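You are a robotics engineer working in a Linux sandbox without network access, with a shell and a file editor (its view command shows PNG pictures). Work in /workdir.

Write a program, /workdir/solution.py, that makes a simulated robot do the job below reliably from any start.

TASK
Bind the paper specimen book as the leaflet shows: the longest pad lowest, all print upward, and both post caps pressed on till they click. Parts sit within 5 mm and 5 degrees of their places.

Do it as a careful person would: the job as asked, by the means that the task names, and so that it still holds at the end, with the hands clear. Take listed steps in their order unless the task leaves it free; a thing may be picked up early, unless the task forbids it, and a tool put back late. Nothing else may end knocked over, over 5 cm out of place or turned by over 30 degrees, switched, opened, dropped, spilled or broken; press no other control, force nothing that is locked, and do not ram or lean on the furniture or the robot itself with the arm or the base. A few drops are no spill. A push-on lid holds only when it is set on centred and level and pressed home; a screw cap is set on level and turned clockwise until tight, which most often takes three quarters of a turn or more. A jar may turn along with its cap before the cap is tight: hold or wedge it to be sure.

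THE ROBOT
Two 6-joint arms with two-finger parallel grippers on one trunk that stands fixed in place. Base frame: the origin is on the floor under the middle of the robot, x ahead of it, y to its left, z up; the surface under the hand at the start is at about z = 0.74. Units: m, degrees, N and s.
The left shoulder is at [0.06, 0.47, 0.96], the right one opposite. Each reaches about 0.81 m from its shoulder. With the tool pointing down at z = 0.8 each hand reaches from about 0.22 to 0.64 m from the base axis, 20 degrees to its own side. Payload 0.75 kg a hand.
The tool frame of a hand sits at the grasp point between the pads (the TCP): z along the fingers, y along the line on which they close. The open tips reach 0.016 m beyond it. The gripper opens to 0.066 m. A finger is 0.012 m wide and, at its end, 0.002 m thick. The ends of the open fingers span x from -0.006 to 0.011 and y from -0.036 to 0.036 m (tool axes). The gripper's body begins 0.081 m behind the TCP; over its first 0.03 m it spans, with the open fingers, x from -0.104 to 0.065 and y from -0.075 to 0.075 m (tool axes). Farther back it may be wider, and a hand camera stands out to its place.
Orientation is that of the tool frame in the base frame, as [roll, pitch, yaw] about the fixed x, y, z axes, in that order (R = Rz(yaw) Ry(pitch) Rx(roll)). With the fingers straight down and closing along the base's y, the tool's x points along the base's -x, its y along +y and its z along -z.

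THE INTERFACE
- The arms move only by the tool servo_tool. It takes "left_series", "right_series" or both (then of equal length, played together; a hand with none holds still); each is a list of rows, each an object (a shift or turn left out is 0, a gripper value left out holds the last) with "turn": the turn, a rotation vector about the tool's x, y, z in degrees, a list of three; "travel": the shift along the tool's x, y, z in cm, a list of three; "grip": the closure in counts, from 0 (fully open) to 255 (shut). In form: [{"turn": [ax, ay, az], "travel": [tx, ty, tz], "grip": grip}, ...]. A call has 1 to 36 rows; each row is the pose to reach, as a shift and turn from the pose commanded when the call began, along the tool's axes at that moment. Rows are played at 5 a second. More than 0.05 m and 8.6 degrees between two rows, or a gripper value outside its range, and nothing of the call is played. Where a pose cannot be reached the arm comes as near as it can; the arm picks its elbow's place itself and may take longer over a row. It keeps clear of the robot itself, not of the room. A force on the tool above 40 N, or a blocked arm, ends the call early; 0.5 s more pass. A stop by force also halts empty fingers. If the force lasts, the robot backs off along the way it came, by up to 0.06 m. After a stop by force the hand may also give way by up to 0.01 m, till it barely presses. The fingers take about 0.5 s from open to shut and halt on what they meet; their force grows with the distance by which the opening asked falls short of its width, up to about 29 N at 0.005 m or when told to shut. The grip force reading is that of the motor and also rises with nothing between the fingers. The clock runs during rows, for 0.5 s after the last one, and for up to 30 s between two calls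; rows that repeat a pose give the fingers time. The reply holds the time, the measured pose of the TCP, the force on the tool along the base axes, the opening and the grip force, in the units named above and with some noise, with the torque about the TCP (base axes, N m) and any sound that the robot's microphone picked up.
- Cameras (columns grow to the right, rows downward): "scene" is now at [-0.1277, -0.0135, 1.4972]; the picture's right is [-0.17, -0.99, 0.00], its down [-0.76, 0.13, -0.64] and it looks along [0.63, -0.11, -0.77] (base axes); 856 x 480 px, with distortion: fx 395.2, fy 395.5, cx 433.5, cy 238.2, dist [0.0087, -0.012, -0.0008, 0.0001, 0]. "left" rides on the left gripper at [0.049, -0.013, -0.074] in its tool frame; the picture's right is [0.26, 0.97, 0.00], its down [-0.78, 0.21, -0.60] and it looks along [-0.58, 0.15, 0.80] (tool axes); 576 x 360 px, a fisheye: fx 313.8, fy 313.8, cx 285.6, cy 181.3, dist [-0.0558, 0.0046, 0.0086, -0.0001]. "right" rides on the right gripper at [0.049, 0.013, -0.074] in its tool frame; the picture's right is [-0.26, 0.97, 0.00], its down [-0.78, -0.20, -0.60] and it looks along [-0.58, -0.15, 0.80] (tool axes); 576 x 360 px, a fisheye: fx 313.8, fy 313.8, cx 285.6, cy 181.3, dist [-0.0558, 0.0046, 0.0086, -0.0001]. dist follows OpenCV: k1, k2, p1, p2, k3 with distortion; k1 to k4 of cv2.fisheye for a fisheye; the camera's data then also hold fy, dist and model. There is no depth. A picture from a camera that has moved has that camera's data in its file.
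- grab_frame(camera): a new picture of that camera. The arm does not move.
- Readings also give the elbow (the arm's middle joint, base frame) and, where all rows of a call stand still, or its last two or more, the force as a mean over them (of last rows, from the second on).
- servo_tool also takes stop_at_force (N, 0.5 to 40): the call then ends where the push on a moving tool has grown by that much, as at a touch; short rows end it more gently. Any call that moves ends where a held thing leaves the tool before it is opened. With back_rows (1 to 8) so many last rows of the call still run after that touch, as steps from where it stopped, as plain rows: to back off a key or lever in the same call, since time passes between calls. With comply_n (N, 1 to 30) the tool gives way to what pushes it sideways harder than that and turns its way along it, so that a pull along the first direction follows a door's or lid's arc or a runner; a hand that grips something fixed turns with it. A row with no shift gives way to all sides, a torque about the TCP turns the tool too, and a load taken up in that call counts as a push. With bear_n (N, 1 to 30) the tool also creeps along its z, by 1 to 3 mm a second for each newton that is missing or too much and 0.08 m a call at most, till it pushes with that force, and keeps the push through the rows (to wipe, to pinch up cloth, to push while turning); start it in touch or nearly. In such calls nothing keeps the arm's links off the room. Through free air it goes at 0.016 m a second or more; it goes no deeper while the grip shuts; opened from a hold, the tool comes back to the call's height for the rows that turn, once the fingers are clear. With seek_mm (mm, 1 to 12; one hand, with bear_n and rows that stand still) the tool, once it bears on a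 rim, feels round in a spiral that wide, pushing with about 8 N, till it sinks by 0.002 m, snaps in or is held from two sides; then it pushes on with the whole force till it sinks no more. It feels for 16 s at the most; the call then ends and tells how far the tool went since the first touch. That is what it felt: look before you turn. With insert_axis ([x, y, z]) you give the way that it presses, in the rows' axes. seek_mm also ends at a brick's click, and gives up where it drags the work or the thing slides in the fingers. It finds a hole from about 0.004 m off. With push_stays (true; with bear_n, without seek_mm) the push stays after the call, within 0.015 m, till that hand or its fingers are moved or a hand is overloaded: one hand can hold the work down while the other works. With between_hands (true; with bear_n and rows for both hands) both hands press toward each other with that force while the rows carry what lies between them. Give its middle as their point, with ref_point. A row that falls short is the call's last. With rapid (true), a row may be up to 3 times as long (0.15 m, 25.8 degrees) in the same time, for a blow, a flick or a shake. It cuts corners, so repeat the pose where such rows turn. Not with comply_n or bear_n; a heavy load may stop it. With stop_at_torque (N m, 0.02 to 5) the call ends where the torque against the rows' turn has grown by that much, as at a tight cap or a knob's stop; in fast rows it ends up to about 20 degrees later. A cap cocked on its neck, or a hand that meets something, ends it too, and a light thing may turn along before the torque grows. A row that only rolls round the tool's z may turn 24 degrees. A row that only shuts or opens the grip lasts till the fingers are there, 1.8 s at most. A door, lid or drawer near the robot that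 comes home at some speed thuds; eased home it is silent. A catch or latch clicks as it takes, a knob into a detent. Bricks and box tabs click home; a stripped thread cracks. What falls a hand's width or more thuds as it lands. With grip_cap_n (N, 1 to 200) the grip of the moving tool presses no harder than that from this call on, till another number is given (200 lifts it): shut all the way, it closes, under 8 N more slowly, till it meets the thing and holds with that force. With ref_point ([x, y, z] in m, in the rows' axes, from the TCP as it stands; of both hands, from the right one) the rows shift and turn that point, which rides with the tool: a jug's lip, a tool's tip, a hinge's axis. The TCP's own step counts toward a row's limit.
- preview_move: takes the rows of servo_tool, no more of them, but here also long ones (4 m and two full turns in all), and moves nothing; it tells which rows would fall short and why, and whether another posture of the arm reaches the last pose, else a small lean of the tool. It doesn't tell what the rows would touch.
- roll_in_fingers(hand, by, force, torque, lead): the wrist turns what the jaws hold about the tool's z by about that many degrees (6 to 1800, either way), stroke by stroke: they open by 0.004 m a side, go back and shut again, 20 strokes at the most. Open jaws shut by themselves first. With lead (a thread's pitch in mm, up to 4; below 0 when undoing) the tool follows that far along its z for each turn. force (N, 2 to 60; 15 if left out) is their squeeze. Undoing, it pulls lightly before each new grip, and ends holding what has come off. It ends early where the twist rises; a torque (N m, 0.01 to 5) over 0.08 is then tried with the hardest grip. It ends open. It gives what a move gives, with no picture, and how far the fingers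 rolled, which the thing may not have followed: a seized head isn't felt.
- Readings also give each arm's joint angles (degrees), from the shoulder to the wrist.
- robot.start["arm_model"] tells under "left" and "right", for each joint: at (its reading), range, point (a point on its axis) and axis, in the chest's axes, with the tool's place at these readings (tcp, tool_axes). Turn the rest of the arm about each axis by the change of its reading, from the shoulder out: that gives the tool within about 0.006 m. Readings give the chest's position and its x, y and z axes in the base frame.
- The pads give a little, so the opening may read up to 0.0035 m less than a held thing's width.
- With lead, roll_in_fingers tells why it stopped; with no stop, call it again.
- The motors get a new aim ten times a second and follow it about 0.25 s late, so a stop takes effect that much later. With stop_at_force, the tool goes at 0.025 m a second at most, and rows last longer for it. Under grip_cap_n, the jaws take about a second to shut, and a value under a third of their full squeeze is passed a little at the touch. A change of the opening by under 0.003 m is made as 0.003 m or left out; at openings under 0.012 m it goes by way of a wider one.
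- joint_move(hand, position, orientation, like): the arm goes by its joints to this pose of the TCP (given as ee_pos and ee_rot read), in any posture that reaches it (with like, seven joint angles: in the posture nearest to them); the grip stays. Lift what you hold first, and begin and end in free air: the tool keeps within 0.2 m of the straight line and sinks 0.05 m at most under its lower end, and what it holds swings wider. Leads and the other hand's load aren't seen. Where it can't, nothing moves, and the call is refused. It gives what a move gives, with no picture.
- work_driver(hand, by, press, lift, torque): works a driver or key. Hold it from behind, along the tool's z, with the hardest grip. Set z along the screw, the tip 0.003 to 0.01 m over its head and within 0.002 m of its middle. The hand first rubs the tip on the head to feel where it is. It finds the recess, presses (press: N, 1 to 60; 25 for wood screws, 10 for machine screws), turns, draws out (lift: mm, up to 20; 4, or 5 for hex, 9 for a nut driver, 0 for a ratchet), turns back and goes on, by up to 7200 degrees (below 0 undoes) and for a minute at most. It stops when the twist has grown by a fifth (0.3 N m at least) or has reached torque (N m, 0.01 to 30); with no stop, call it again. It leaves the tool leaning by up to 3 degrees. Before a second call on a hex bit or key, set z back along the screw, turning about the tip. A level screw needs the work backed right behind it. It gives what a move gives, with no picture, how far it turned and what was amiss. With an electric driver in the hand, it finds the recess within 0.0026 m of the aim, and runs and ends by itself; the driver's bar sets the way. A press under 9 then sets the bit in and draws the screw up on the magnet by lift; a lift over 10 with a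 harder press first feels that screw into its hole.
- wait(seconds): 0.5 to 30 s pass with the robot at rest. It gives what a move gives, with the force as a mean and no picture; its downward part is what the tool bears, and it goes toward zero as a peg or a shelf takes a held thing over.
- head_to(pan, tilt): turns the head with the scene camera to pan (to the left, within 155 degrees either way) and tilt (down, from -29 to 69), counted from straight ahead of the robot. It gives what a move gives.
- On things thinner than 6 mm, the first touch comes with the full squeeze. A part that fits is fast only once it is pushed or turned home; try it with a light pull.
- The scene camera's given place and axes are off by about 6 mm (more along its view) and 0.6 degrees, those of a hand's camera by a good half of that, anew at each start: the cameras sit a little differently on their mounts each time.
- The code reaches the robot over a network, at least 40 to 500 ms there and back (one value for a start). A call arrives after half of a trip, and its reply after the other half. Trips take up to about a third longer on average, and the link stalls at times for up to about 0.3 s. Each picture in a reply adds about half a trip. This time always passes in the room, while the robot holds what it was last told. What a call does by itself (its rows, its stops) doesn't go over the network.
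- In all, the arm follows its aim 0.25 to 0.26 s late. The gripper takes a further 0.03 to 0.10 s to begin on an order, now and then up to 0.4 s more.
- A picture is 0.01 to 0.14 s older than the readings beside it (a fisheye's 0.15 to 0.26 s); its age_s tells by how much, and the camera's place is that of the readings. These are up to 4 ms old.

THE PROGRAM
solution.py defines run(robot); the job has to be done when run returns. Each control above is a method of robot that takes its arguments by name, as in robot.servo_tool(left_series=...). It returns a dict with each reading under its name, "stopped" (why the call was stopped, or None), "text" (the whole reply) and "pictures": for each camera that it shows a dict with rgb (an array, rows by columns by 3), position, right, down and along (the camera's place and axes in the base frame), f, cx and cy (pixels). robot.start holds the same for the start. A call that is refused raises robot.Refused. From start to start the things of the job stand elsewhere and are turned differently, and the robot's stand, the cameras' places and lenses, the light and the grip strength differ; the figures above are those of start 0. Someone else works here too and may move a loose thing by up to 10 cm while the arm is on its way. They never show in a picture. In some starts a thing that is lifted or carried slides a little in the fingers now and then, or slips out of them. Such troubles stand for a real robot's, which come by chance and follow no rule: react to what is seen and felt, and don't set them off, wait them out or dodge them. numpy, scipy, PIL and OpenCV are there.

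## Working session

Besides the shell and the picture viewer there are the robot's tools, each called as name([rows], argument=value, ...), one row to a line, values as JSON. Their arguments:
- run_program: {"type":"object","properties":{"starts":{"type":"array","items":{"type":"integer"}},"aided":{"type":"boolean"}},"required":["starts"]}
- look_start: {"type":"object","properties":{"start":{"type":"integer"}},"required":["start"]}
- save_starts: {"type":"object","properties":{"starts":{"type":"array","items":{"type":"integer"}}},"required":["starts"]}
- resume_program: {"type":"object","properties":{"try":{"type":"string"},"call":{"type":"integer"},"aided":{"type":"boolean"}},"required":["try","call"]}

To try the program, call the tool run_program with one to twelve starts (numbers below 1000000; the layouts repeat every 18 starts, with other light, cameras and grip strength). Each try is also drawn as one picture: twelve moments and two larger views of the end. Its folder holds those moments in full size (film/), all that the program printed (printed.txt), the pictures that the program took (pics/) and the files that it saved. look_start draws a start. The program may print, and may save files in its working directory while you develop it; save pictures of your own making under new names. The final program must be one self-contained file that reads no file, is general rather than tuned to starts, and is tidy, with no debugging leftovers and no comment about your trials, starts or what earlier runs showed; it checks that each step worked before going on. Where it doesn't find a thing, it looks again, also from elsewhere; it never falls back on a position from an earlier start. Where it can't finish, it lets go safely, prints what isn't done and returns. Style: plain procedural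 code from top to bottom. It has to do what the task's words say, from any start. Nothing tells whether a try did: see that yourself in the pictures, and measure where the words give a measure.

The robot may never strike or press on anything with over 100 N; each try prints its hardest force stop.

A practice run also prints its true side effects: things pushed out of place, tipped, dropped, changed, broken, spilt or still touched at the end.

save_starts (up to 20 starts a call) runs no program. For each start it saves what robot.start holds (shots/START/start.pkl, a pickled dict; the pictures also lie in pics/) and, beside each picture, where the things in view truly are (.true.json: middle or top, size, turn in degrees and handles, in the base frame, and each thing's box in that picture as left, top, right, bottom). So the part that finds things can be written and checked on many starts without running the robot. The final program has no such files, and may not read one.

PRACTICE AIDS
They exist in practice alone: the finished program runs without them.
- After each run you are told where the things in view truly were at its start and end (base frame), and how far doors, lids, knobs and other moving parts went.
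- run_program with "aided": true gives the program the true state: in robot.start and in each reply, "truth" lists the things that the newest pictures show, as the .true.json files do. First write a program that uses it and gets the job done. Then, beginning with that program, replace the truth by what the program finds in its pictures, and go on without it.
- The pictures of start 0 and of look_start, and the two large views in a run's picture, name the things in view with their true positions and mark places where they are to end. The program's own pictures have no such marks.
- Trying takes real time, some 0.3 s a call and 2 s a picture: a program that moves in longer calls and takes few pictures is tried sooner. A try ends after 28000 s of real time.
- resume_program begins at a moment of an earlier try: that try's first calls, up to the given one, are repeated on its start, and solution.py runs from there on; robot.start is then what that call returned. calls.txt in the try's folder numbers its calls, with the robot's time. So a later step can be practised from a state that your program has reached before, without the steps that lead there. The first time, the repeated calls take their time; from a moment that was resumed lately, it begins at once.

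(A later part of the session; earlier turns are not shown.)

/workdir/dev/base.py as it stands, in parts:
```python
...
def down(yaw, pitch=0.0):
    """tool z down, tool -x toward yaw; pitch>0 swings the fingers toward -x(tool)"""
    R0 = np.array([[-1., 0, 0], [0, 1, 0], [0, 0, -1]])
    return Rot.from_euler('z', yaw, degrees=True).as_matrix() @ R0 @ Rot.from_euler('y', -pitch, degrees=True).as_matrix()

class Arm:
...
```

View /workdir/v.png

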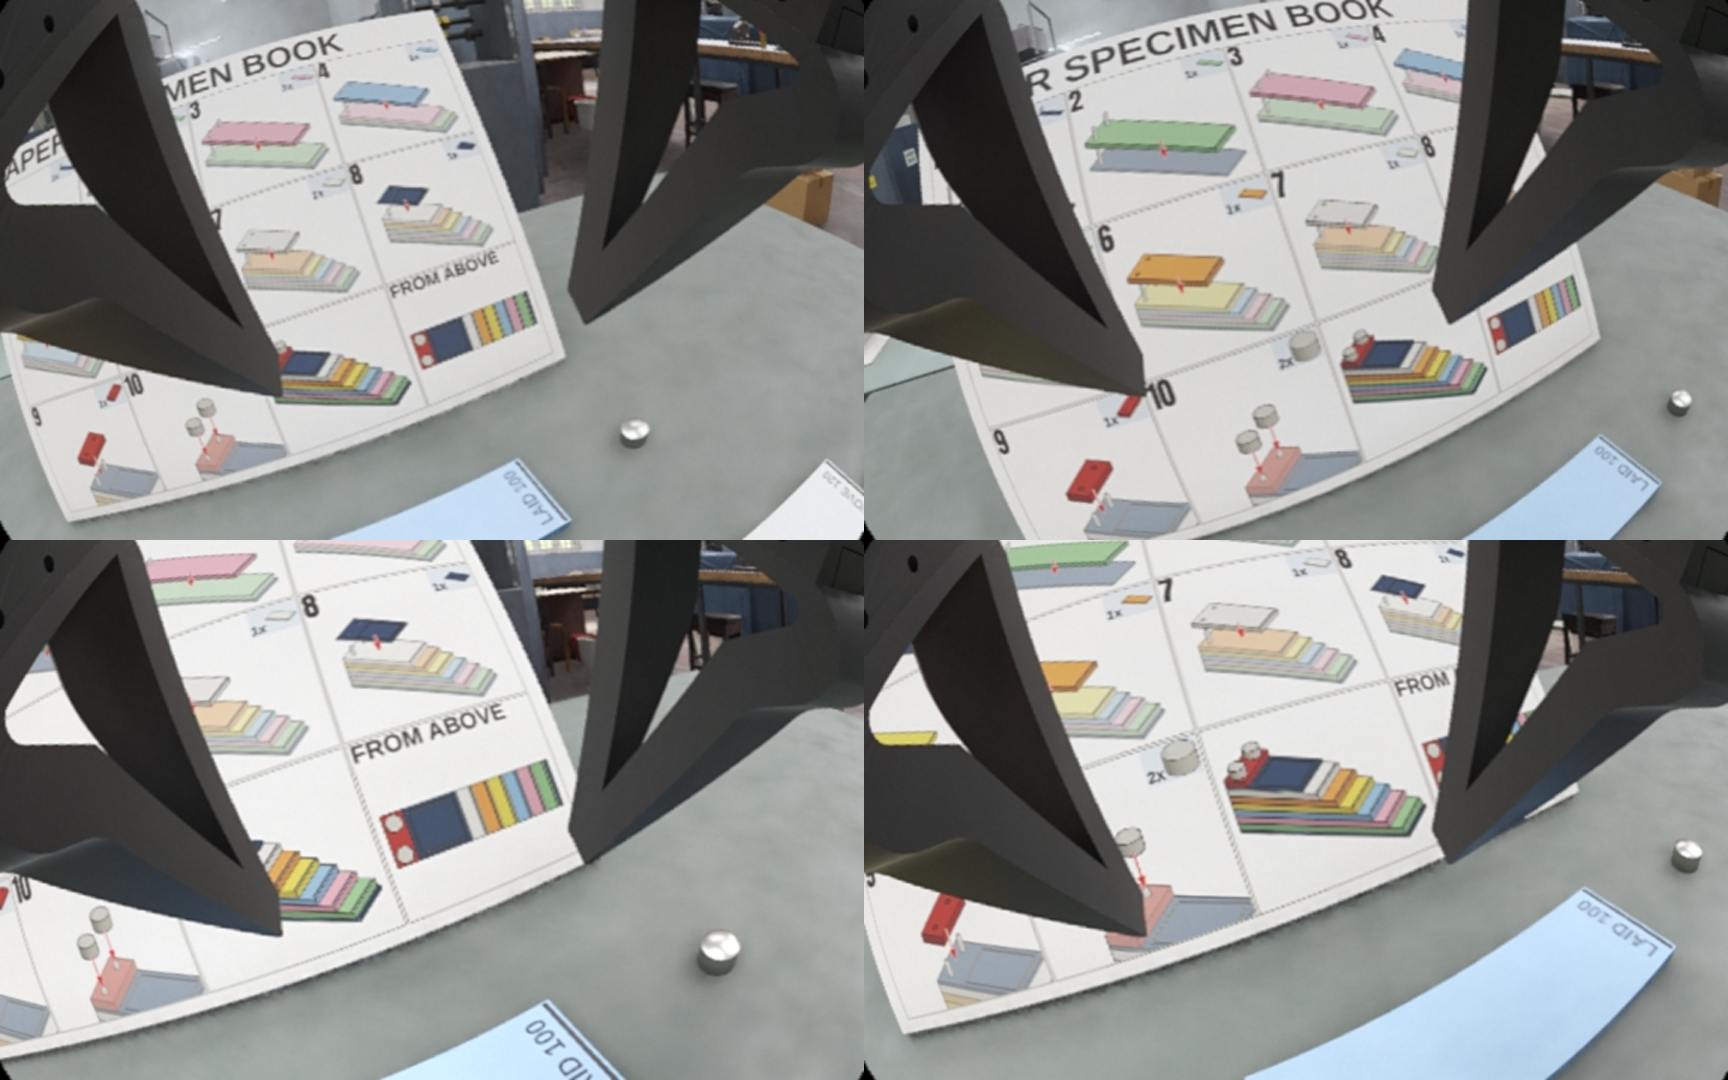

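View /workdir/v2.png

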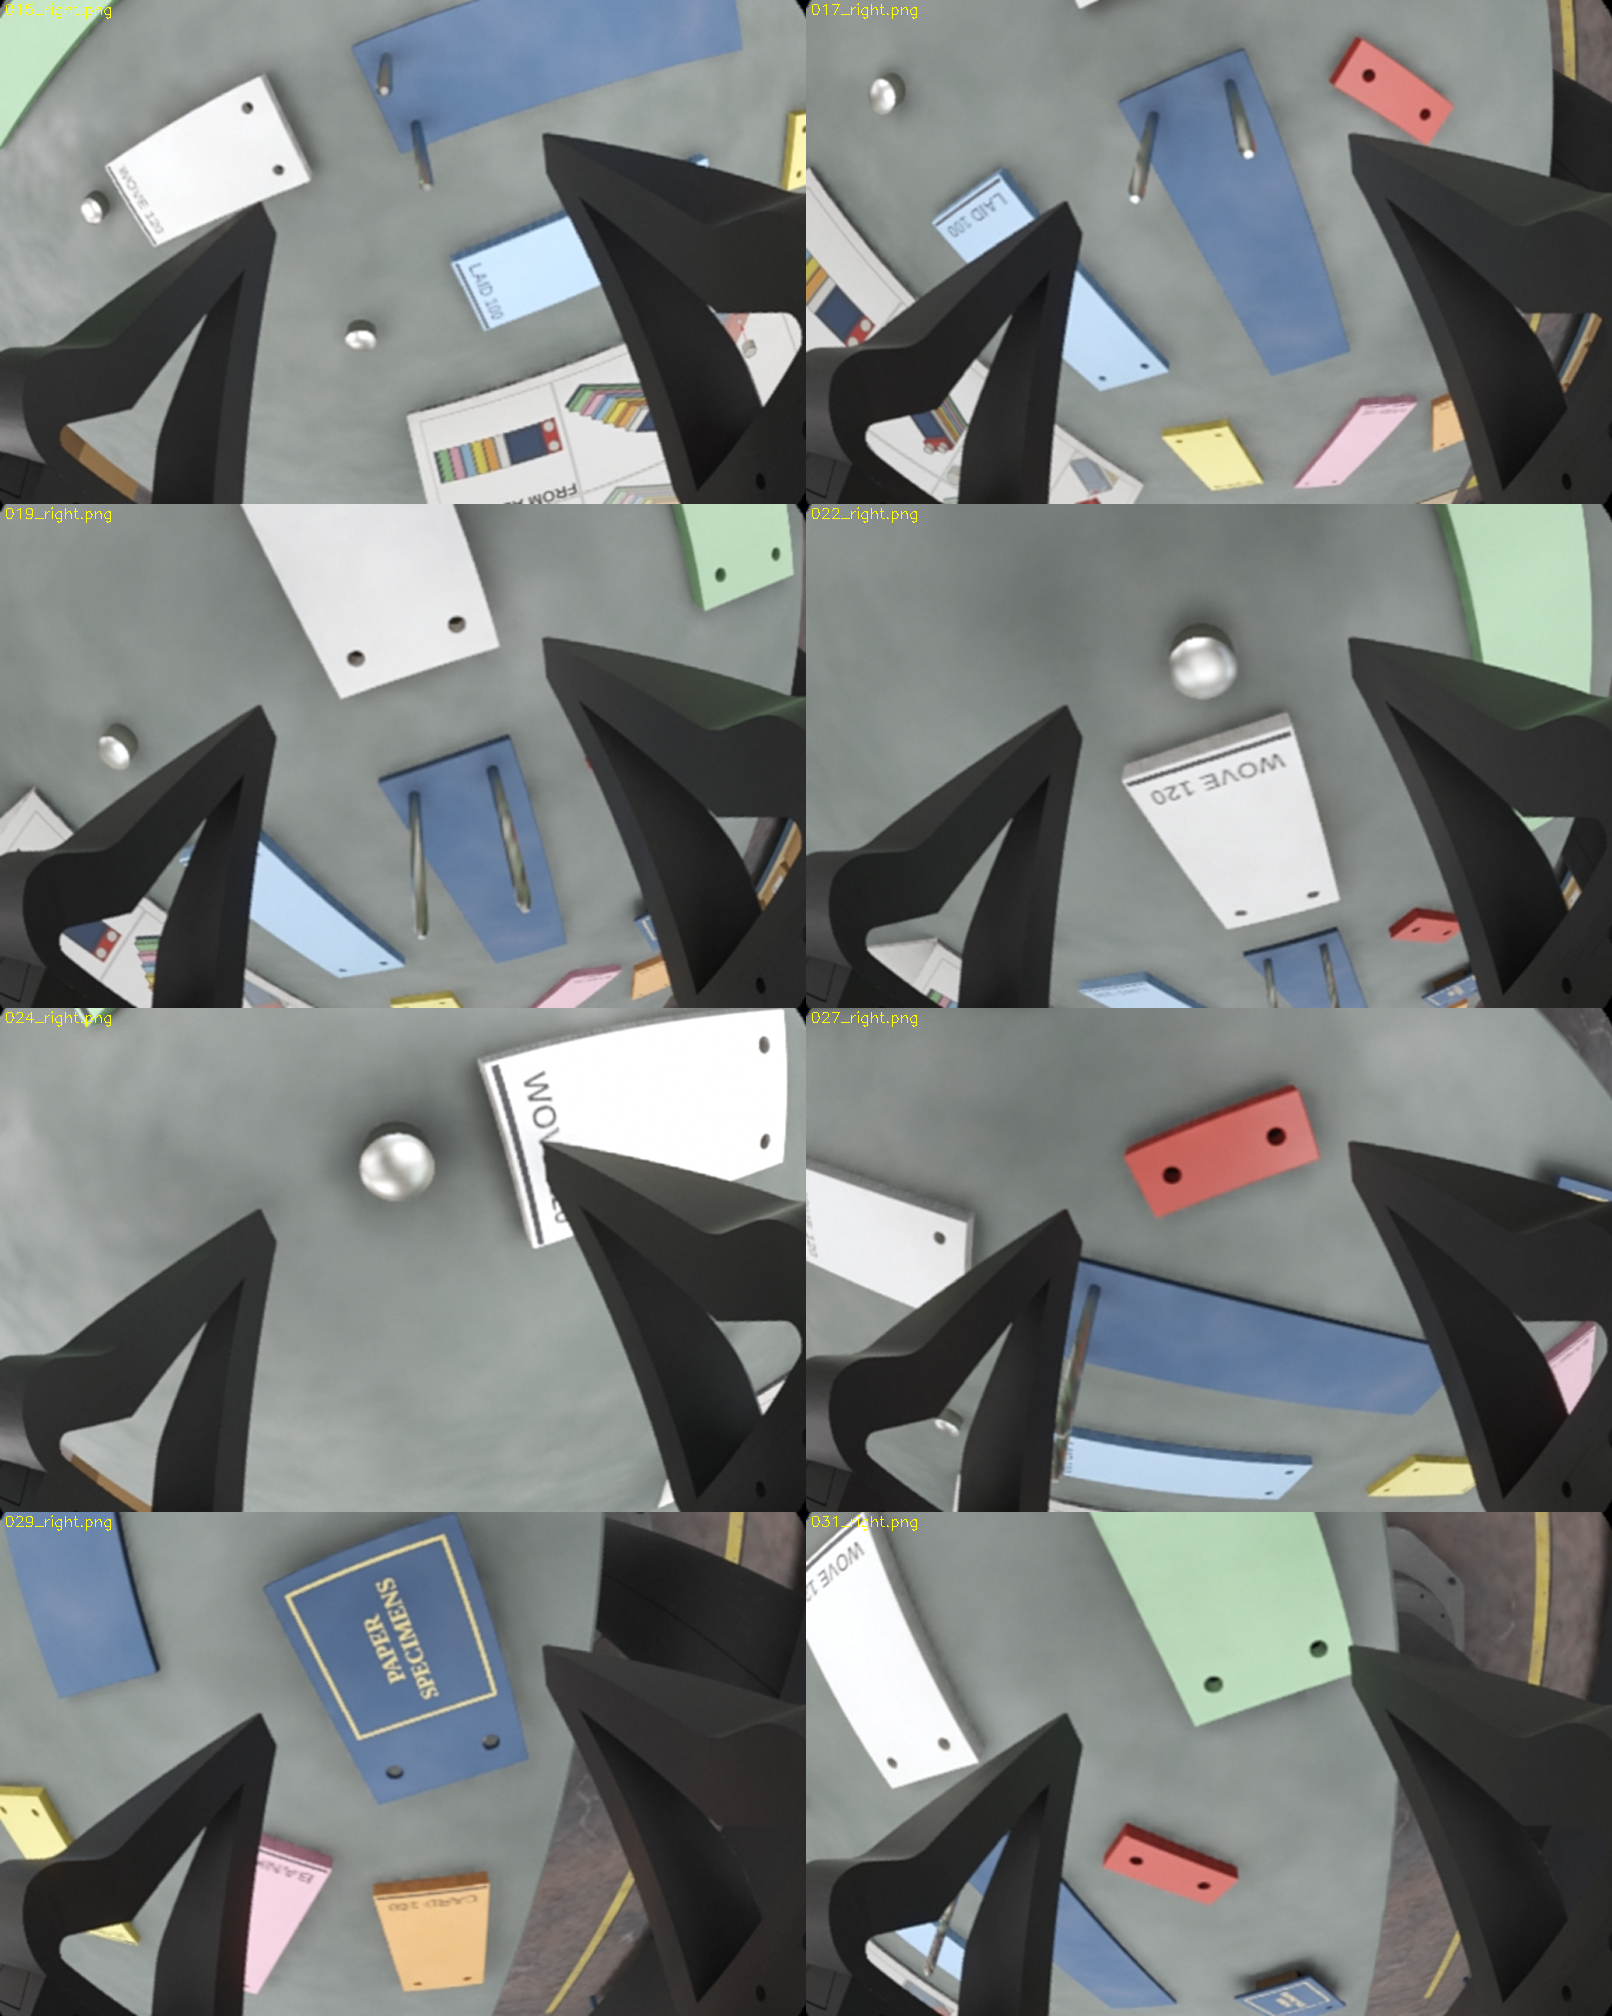

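```bash
cd /workdir; python3 -c "
import cv2,numpy as np
P='runs/003_start0/pics/'
def c(n,x,y,w=120,h=100,s=5): return cv2.resize(cv2.imread(P+f'{n:03d}_right.png')[y:y+h,x:x+w],None,fx=s,fy=s,interpolation=cv2.INTER_CUBIC)
cv2.imwrite('v.png',np.vstack([np.hstack([c(17,220,60),c(19,270,220),c(19,235,55)]),np.hstack([c(27,235,50),c(29,260,120),c(24,225,65)])]))
"
```

```text
(no output)
```

View /workdir/v.png

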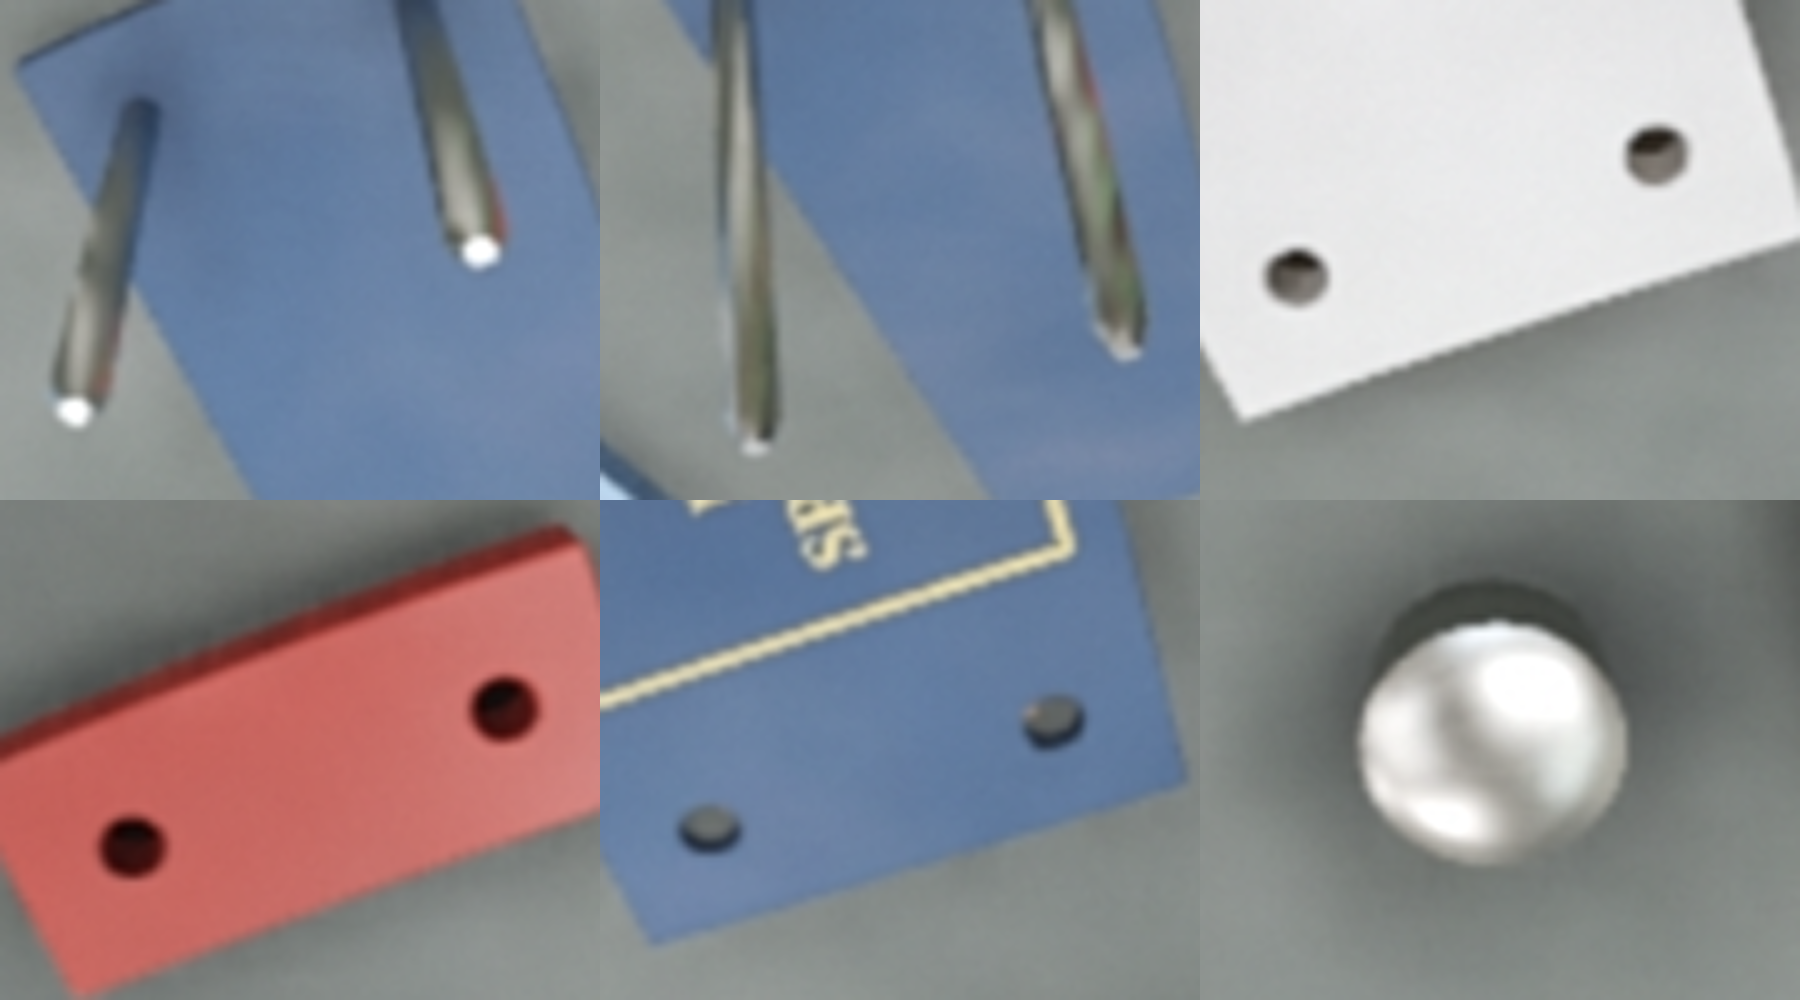

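```bash
cd /workdir; cat > dev/cam.py <<'EOF'
import numpy as np, cv2, json, pickle
from scipy.spatial.transform import Rotation as Rot
def camT(p):
    R=np.array([p['right'],p['down'],p['along']],float).T
    U,_,V=np.linalg.svd(R); T=np.eye(4); T[:3,:3]=U@V; T[:3,3]=p['position']; return T
def proj(p,Xc):
    Xc=np.asarray(Xc,float); x,y,z=Xc[...,0],Xc[...,1],Xc[...,2]; k=p['dist']
    if p['model']=='fisheye':
        r=np.hypot(x,y)+1e-12; th=np.arctan2(r,z); t2=th*th
        s=th*(1+t2*(k[0]+t2*(k[1]+t2*(k[2]+t2*k[3]))))/r
        u,v=x*s,y*s
    else:
        a,b=x/z,y/z; r2=a*a+b*b; s=1+r2*(k[0]+r2*(k[1]+r2*k[4]))
        u=a*s+2*k[2]*a*b+k[3]*(r2+2*a*a); v=b*s+k[2]*(r2+2*b*b)+2*k[3]*a*b
    return np.stack([p['f']*u+p['cx'],p['fy']*v+p['cy']],-1)
def app(T,X): return np.asarray(X)@T[:3,:3].T+T[:3,3]
def mk(p,R):
    T=np.eye(4);T[:3,:3]=R;T[:3,3]=p;return T
def rz(a): return Rot.from_euler('z',a,degrees=True).as_matrix()
EOF
cat > dev/ov0.py <<'EOF'
import sys; sys.path.insert(0,'dev')
from cam import *
log=pickle.load(open('runs/003_start0/log0.pkl','rb'))
tr=json.load(open('shots/0/pics/000_scene.true.json'))['things']
ims=[]
for r in log[5:13]:
    p=r['pictures']['right']; Ti=np.linalg.inv(camT(p)); im=p['rgb'][...,::-1].copy()
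    for t in tr[:-1]:
        l,w,h=t['size']; z=t['foot_top_z'][1] if t['name']!='back board' else 0.743
        T=mk([*t['centre'][:2],z],rz(t['yaw']))
        c=np.array([[-l,-w,0],[l,-w,0],[l,w,0],[-l,w,0],[-l,-w,0]])/2
        P=np.vstack([np.linspace(c[i],c[i+1],10) for i in range(4)])
        X=app(Ti@T,P)
        if X[:,2].min()>0.01: cv2.polylines(im,[proj(p,X).astype(np.int32)],True,(0,0,255),1)
    ims.append(im)
cv2.imwrite('v.png',np.vstack([np.hstack(ims[i:i+2]) for i in range(0,8,2)]))
print({k:v for k,v in log[5]['pictures']['right'].items() if k!='rgb'})
EOF
python3 dev/ov0.py
```

```text
{'position': array([ 0.3909, -0.2467,  0.9352]), 'right': array([ 0.2495,  0.9683, -0.0096]), 'down': array([ 0.7814, -0.1954,  0.5927]), 'along': array([ 0.5721, -0.1554, -0.8053]), 'f': 313.8, 'cx': 285.6, 'cy': 181.3, 'fy': 313.8, 'dist': array([-0.0558,  0.0046,  0.0086, -0.0001]), 'model': 'fisheye', 'age_s': 0.222}
```

View /workdir/v.png

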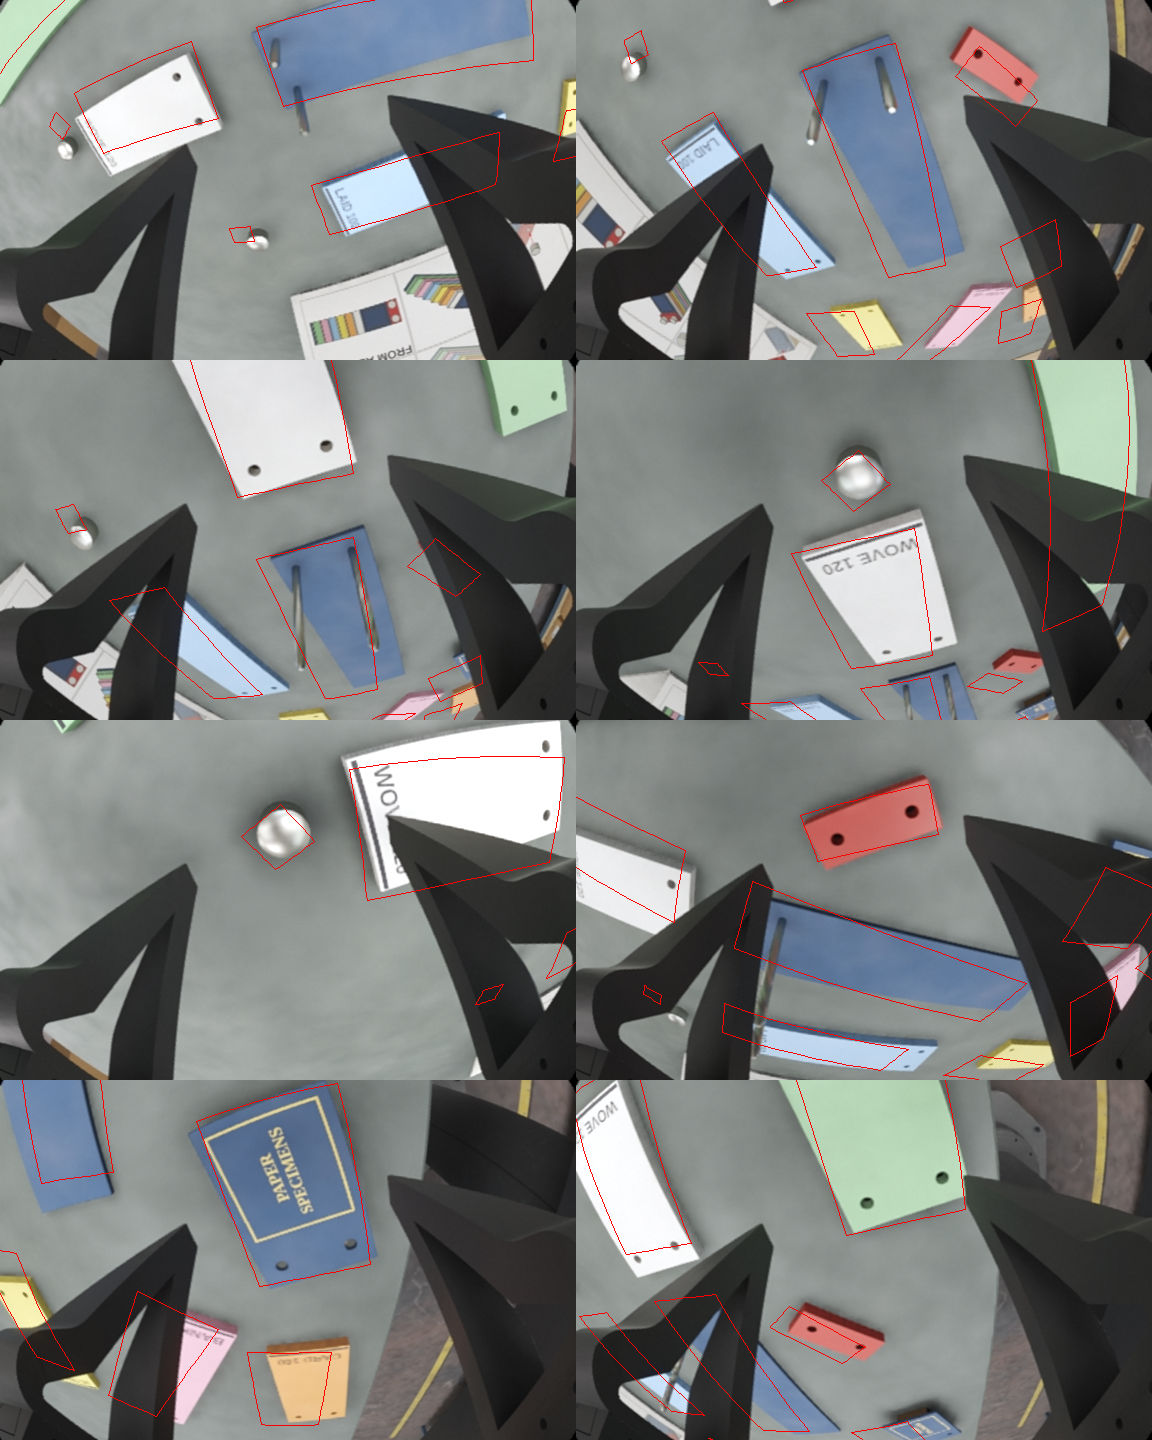

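```bash
cd /workdir; cat dev/base.py > solution.py; cat >> solution.py <<'EOF'

def run(robot):
    L, R = Arm(robot, 'left'), Arm(robot, 'right')
    L.go([0.30, 0.45, 0.98], down(0))
    log = []
    def go(A, p, Rm, shot=False, tag='', hold=1, **k):
        r = A.go(p, Rm, hold=hold, **k)
        e = dict(h=A.h, cp=A.cp.copy(), cR=A.cR.copy(), r={k: v for k, v in r.items() if k not in ('truth', 'text')}, tag=tag)
        if shot:
            e['pic'] = robot.grab_frame(camera=A.h)['pictures'][A.h]
        log.append(e)
    p0 = np.array([0.42, -0.27, 0.86]); R0 = down(90)
    go(R, p0, R0, True)
    for ax in range(3):
        seq = list(range(0, 15, 1)) + list(range(15, -15, -1)) + list(range(-15, 1, 1))
        for i, s in enumerate(seq):
            p = p0.copy(); p[ax] += s * 0.001
            go(R, p, R0, i % 5 == 0, f'ax{ax}')
    for s in list(np.arange(0, 3, .5)) + list(np.arange(3, -3, -.5)) + list(np.arange(-3, 0.1, .5)):
        go(R, p0, down(90 + s), s == int(s), 'yaw')
    rng = np.random.default_rng(0)
    for i in range(24):
        p = np.array([rng.uniform(0.32, 0.52), rng.uniform(-0.4, -0.0), rng.uniform(0.86, 0.92)])
        go(R, p, down(rng.uniform(-100, 140), rng.uniform(-10, 10)), True, 'rand', hold=2)
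    pickle.dump(dict(log=log, start=robot.start), open('log1.pkl', 'wb'))
EOF
```

```text
(no output)
```

run_program(starts=[0], aided=true)

```text
start 0: the program ran to its end; ended at 277 s after 311 calls; force stops 0; side effects: none; picture: runs/004_start0/film.png
truly, at the start (base frame, m): back board middle [0.436, -0.169, 0.775], turned 92.0 degrees; green paper pad middle [0.309, -0.407, 0.744], turned -83.0 degrees; pink paper pad middle [0.423, 0.098, 0.744], turned -119.0 degrees; blue paper pad middle [0.553, -0.182, 0.744], turned -85.0 degrees; yellow paper pad middle [0.541, 0.052, 0.744], turned 86.0 degrees; orange paper pad middle [0.305, 0.114, 0.744], turned -86.0 degrees; white paper pad middle [0.434, -0.365, 0.744], turned -91.0 degrees; front cover middle [0.315, -0.061, 0.753], turned -72.0 degrees; spine bar middle [0.354, -0.234, 0.744], turned -137.0 degrees; post cap middle [0.423, -0.446, 0.746], turned -64.0 degrees; post cap middle [0.567, -0.332, 0.746], turned -6.0 degrees; specimen book leaflet middle [0.744, -0.121, 0.873], turned -87.0 degrees
truly, at the end (base frame, m): back board middle [0.449, -0.147, 0.775], turned 101.0 degrees; green paper pad middle [0.309, -0.407, 0.744], turned -83.0 degrees; pink paper pad middle [0.423, 0.098, 0.744], turned -119.0 degrees; blue paper pad middle [0.553, -0.182, 0.744], turned -85.0 degrees; yellow paper pad middle [0.541, 0.052, 0.744], turned 86.0 degrees; orange paper pad middle [0.305, 0.114, 0.744], turned -86.0 degrees; white paper pad middle [0.434, -0.365, 0.744], turned -91.0 degrees; front cover middle [0.315, -0.061, 0.753], turned -72.0 degrees; spine bar middle [0.354, -0.234, 0.744], turned -137.0 degrees; post cap middle [0.423, -0.446, 0.746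], turned -64.0 degrees; post cap middle [0.567, -0.332, 0.746], turned -6.0 degrees; specimen book leaflet middle [0.744, -0.121, 0.873], turned -87.0 degrees
6.5] F [15.9, 7.3, -3.1] open 0.066 None clock 233.8 pics []
right go [ 0.4577 -0.2444  0.8681] err [140.1  69.3 -19.8] [ -8.9  -0.5 131.8] F [-6.3, -3.9, 1.4] open 0.066 None clock 235.4 pics []
right go [ 0.382  -0.2057  0.9134] err [215.9  30.8 -64.4] [-5.9 -0.2 80.9] F [-0.4, -1.6, 2.9] open 0.066 None clock 236.3 pics []
right go [ 0.4343 -0.2713  0.8957] err [163.8  96.7 -46.2] [   3.6   -6.5 -138.8] F [-4.0, -2.6, 0.9] open 0.066 None clock 237.3 pics []
right go [ 0.4981 -0.3091  0.8974] err [ 24.3 119.1 -69.5] [   1.5   -7.6 -138.6] F [16.0, 8.6, -2.9] open 0.066 None clock 240.2 pics []
right go [ 0.4774 -0.3043  0.9126] err [ 64.4 126.9 -53.6] [   3.4   -6.6 -139. ] F [-14.5, -11.1, -1.3] open 0.066 None clock 241.7 pics []
right go [ 0.3501 -0.2199  0.9078] err [245.7  50.8 -44.9] [   2.    -2.6 -164.8] F [-10.7, -6.4, 1.3] open 0.066 None clock 243.1 pics []
right go [ 0.4009 -0.3206  0.8654] err [137.6 210.  -60.6] [ -2.8   4.6 174.4] F [24.0, 17.5, -4.2] open 0.066 None clock 245.8 pics []
right go [ 0.4544 -0.3202  0.9165] err [ 30.  218.5 -60.9] [ -3.2   4.1 174.9] F [15.7, 15.8, -3.0] open 0.066 None clock 248.3 pics []
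right go [ 0.4458 -0.0291  0.8864] err [  28.5 -175.4  -33.3] [-7.8 -5.1 84.8] F [12.0, 9.7, -1.8] open 0.066 None clock 250.6 pics []
right go [ 0.405  -0.1519  0.9197] err [ 75.6 -56.4 -61.1] [-7.9 -4.3 85.5] F [-5.3, -3.2, -4.3] open 0.066 None clock 251.4 pics []
right go [ 0.4715 -0.201   0.8918] err [ 73.3  53.2 -42.1] [-8.5 -5.8 85.5] F [-16.6, -13.3, -0.1] open 0.066 None clock 253.7 pics []
right go [ 0.4669 -0.1155  0.9159] err [-12.6 -31.2 -70.2] [-8.6 -3.9 85.4] F [11.9, 11.2, -3.2] open 0.066 None clock 259.2 pics []
right go [ 0.5055 -0.0128  0.8609] err [-138.2  -90.   -72.1] [-8.4 -5.8 84.9] F [-8.9, -11.4, 2.4] open 0.066 None clock 265.1 pics []
right go [ 0.5114 -0.3405  0.9184] err [ 19.6 232.2 -71.4] [-7.4 -4.4 82.5] F [-7.7, -5.2, 1.7] open 0.066 None clock 266.8 pics []
right go [ 0.416  -0.3071  0.9081] err [ 71.4 106.1 -86.7] [-7.2 -2.6 82.5] F [12.6, 9.1, -3.7] open 0.066 None clock 268.8 pics []
right go [ 0.4278 -0.2229  0.9159] err [ 51.1  23.2 -95.6] [  7.2 -13.4 -51.7] F [12.5, 8.9, -4.2] open 0.066 None clock 270.3 pics []
right go [ 0.4429 -0.3887  0.9032] err [ -74.4   79.6 -122.5] [  8.  -13.7 -50.7] F [7.7, 7.2, -6.3] open 0.066 None clock 272.4 pics []
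right go [ 0.4226 -0.0284  0.864 ] err [158.  -94.5 -44.2] [  5.7 -12.1 -18. ] F [-11.6, -9.4, 1.4] open 0.066 None clock 276.9 pics []
```

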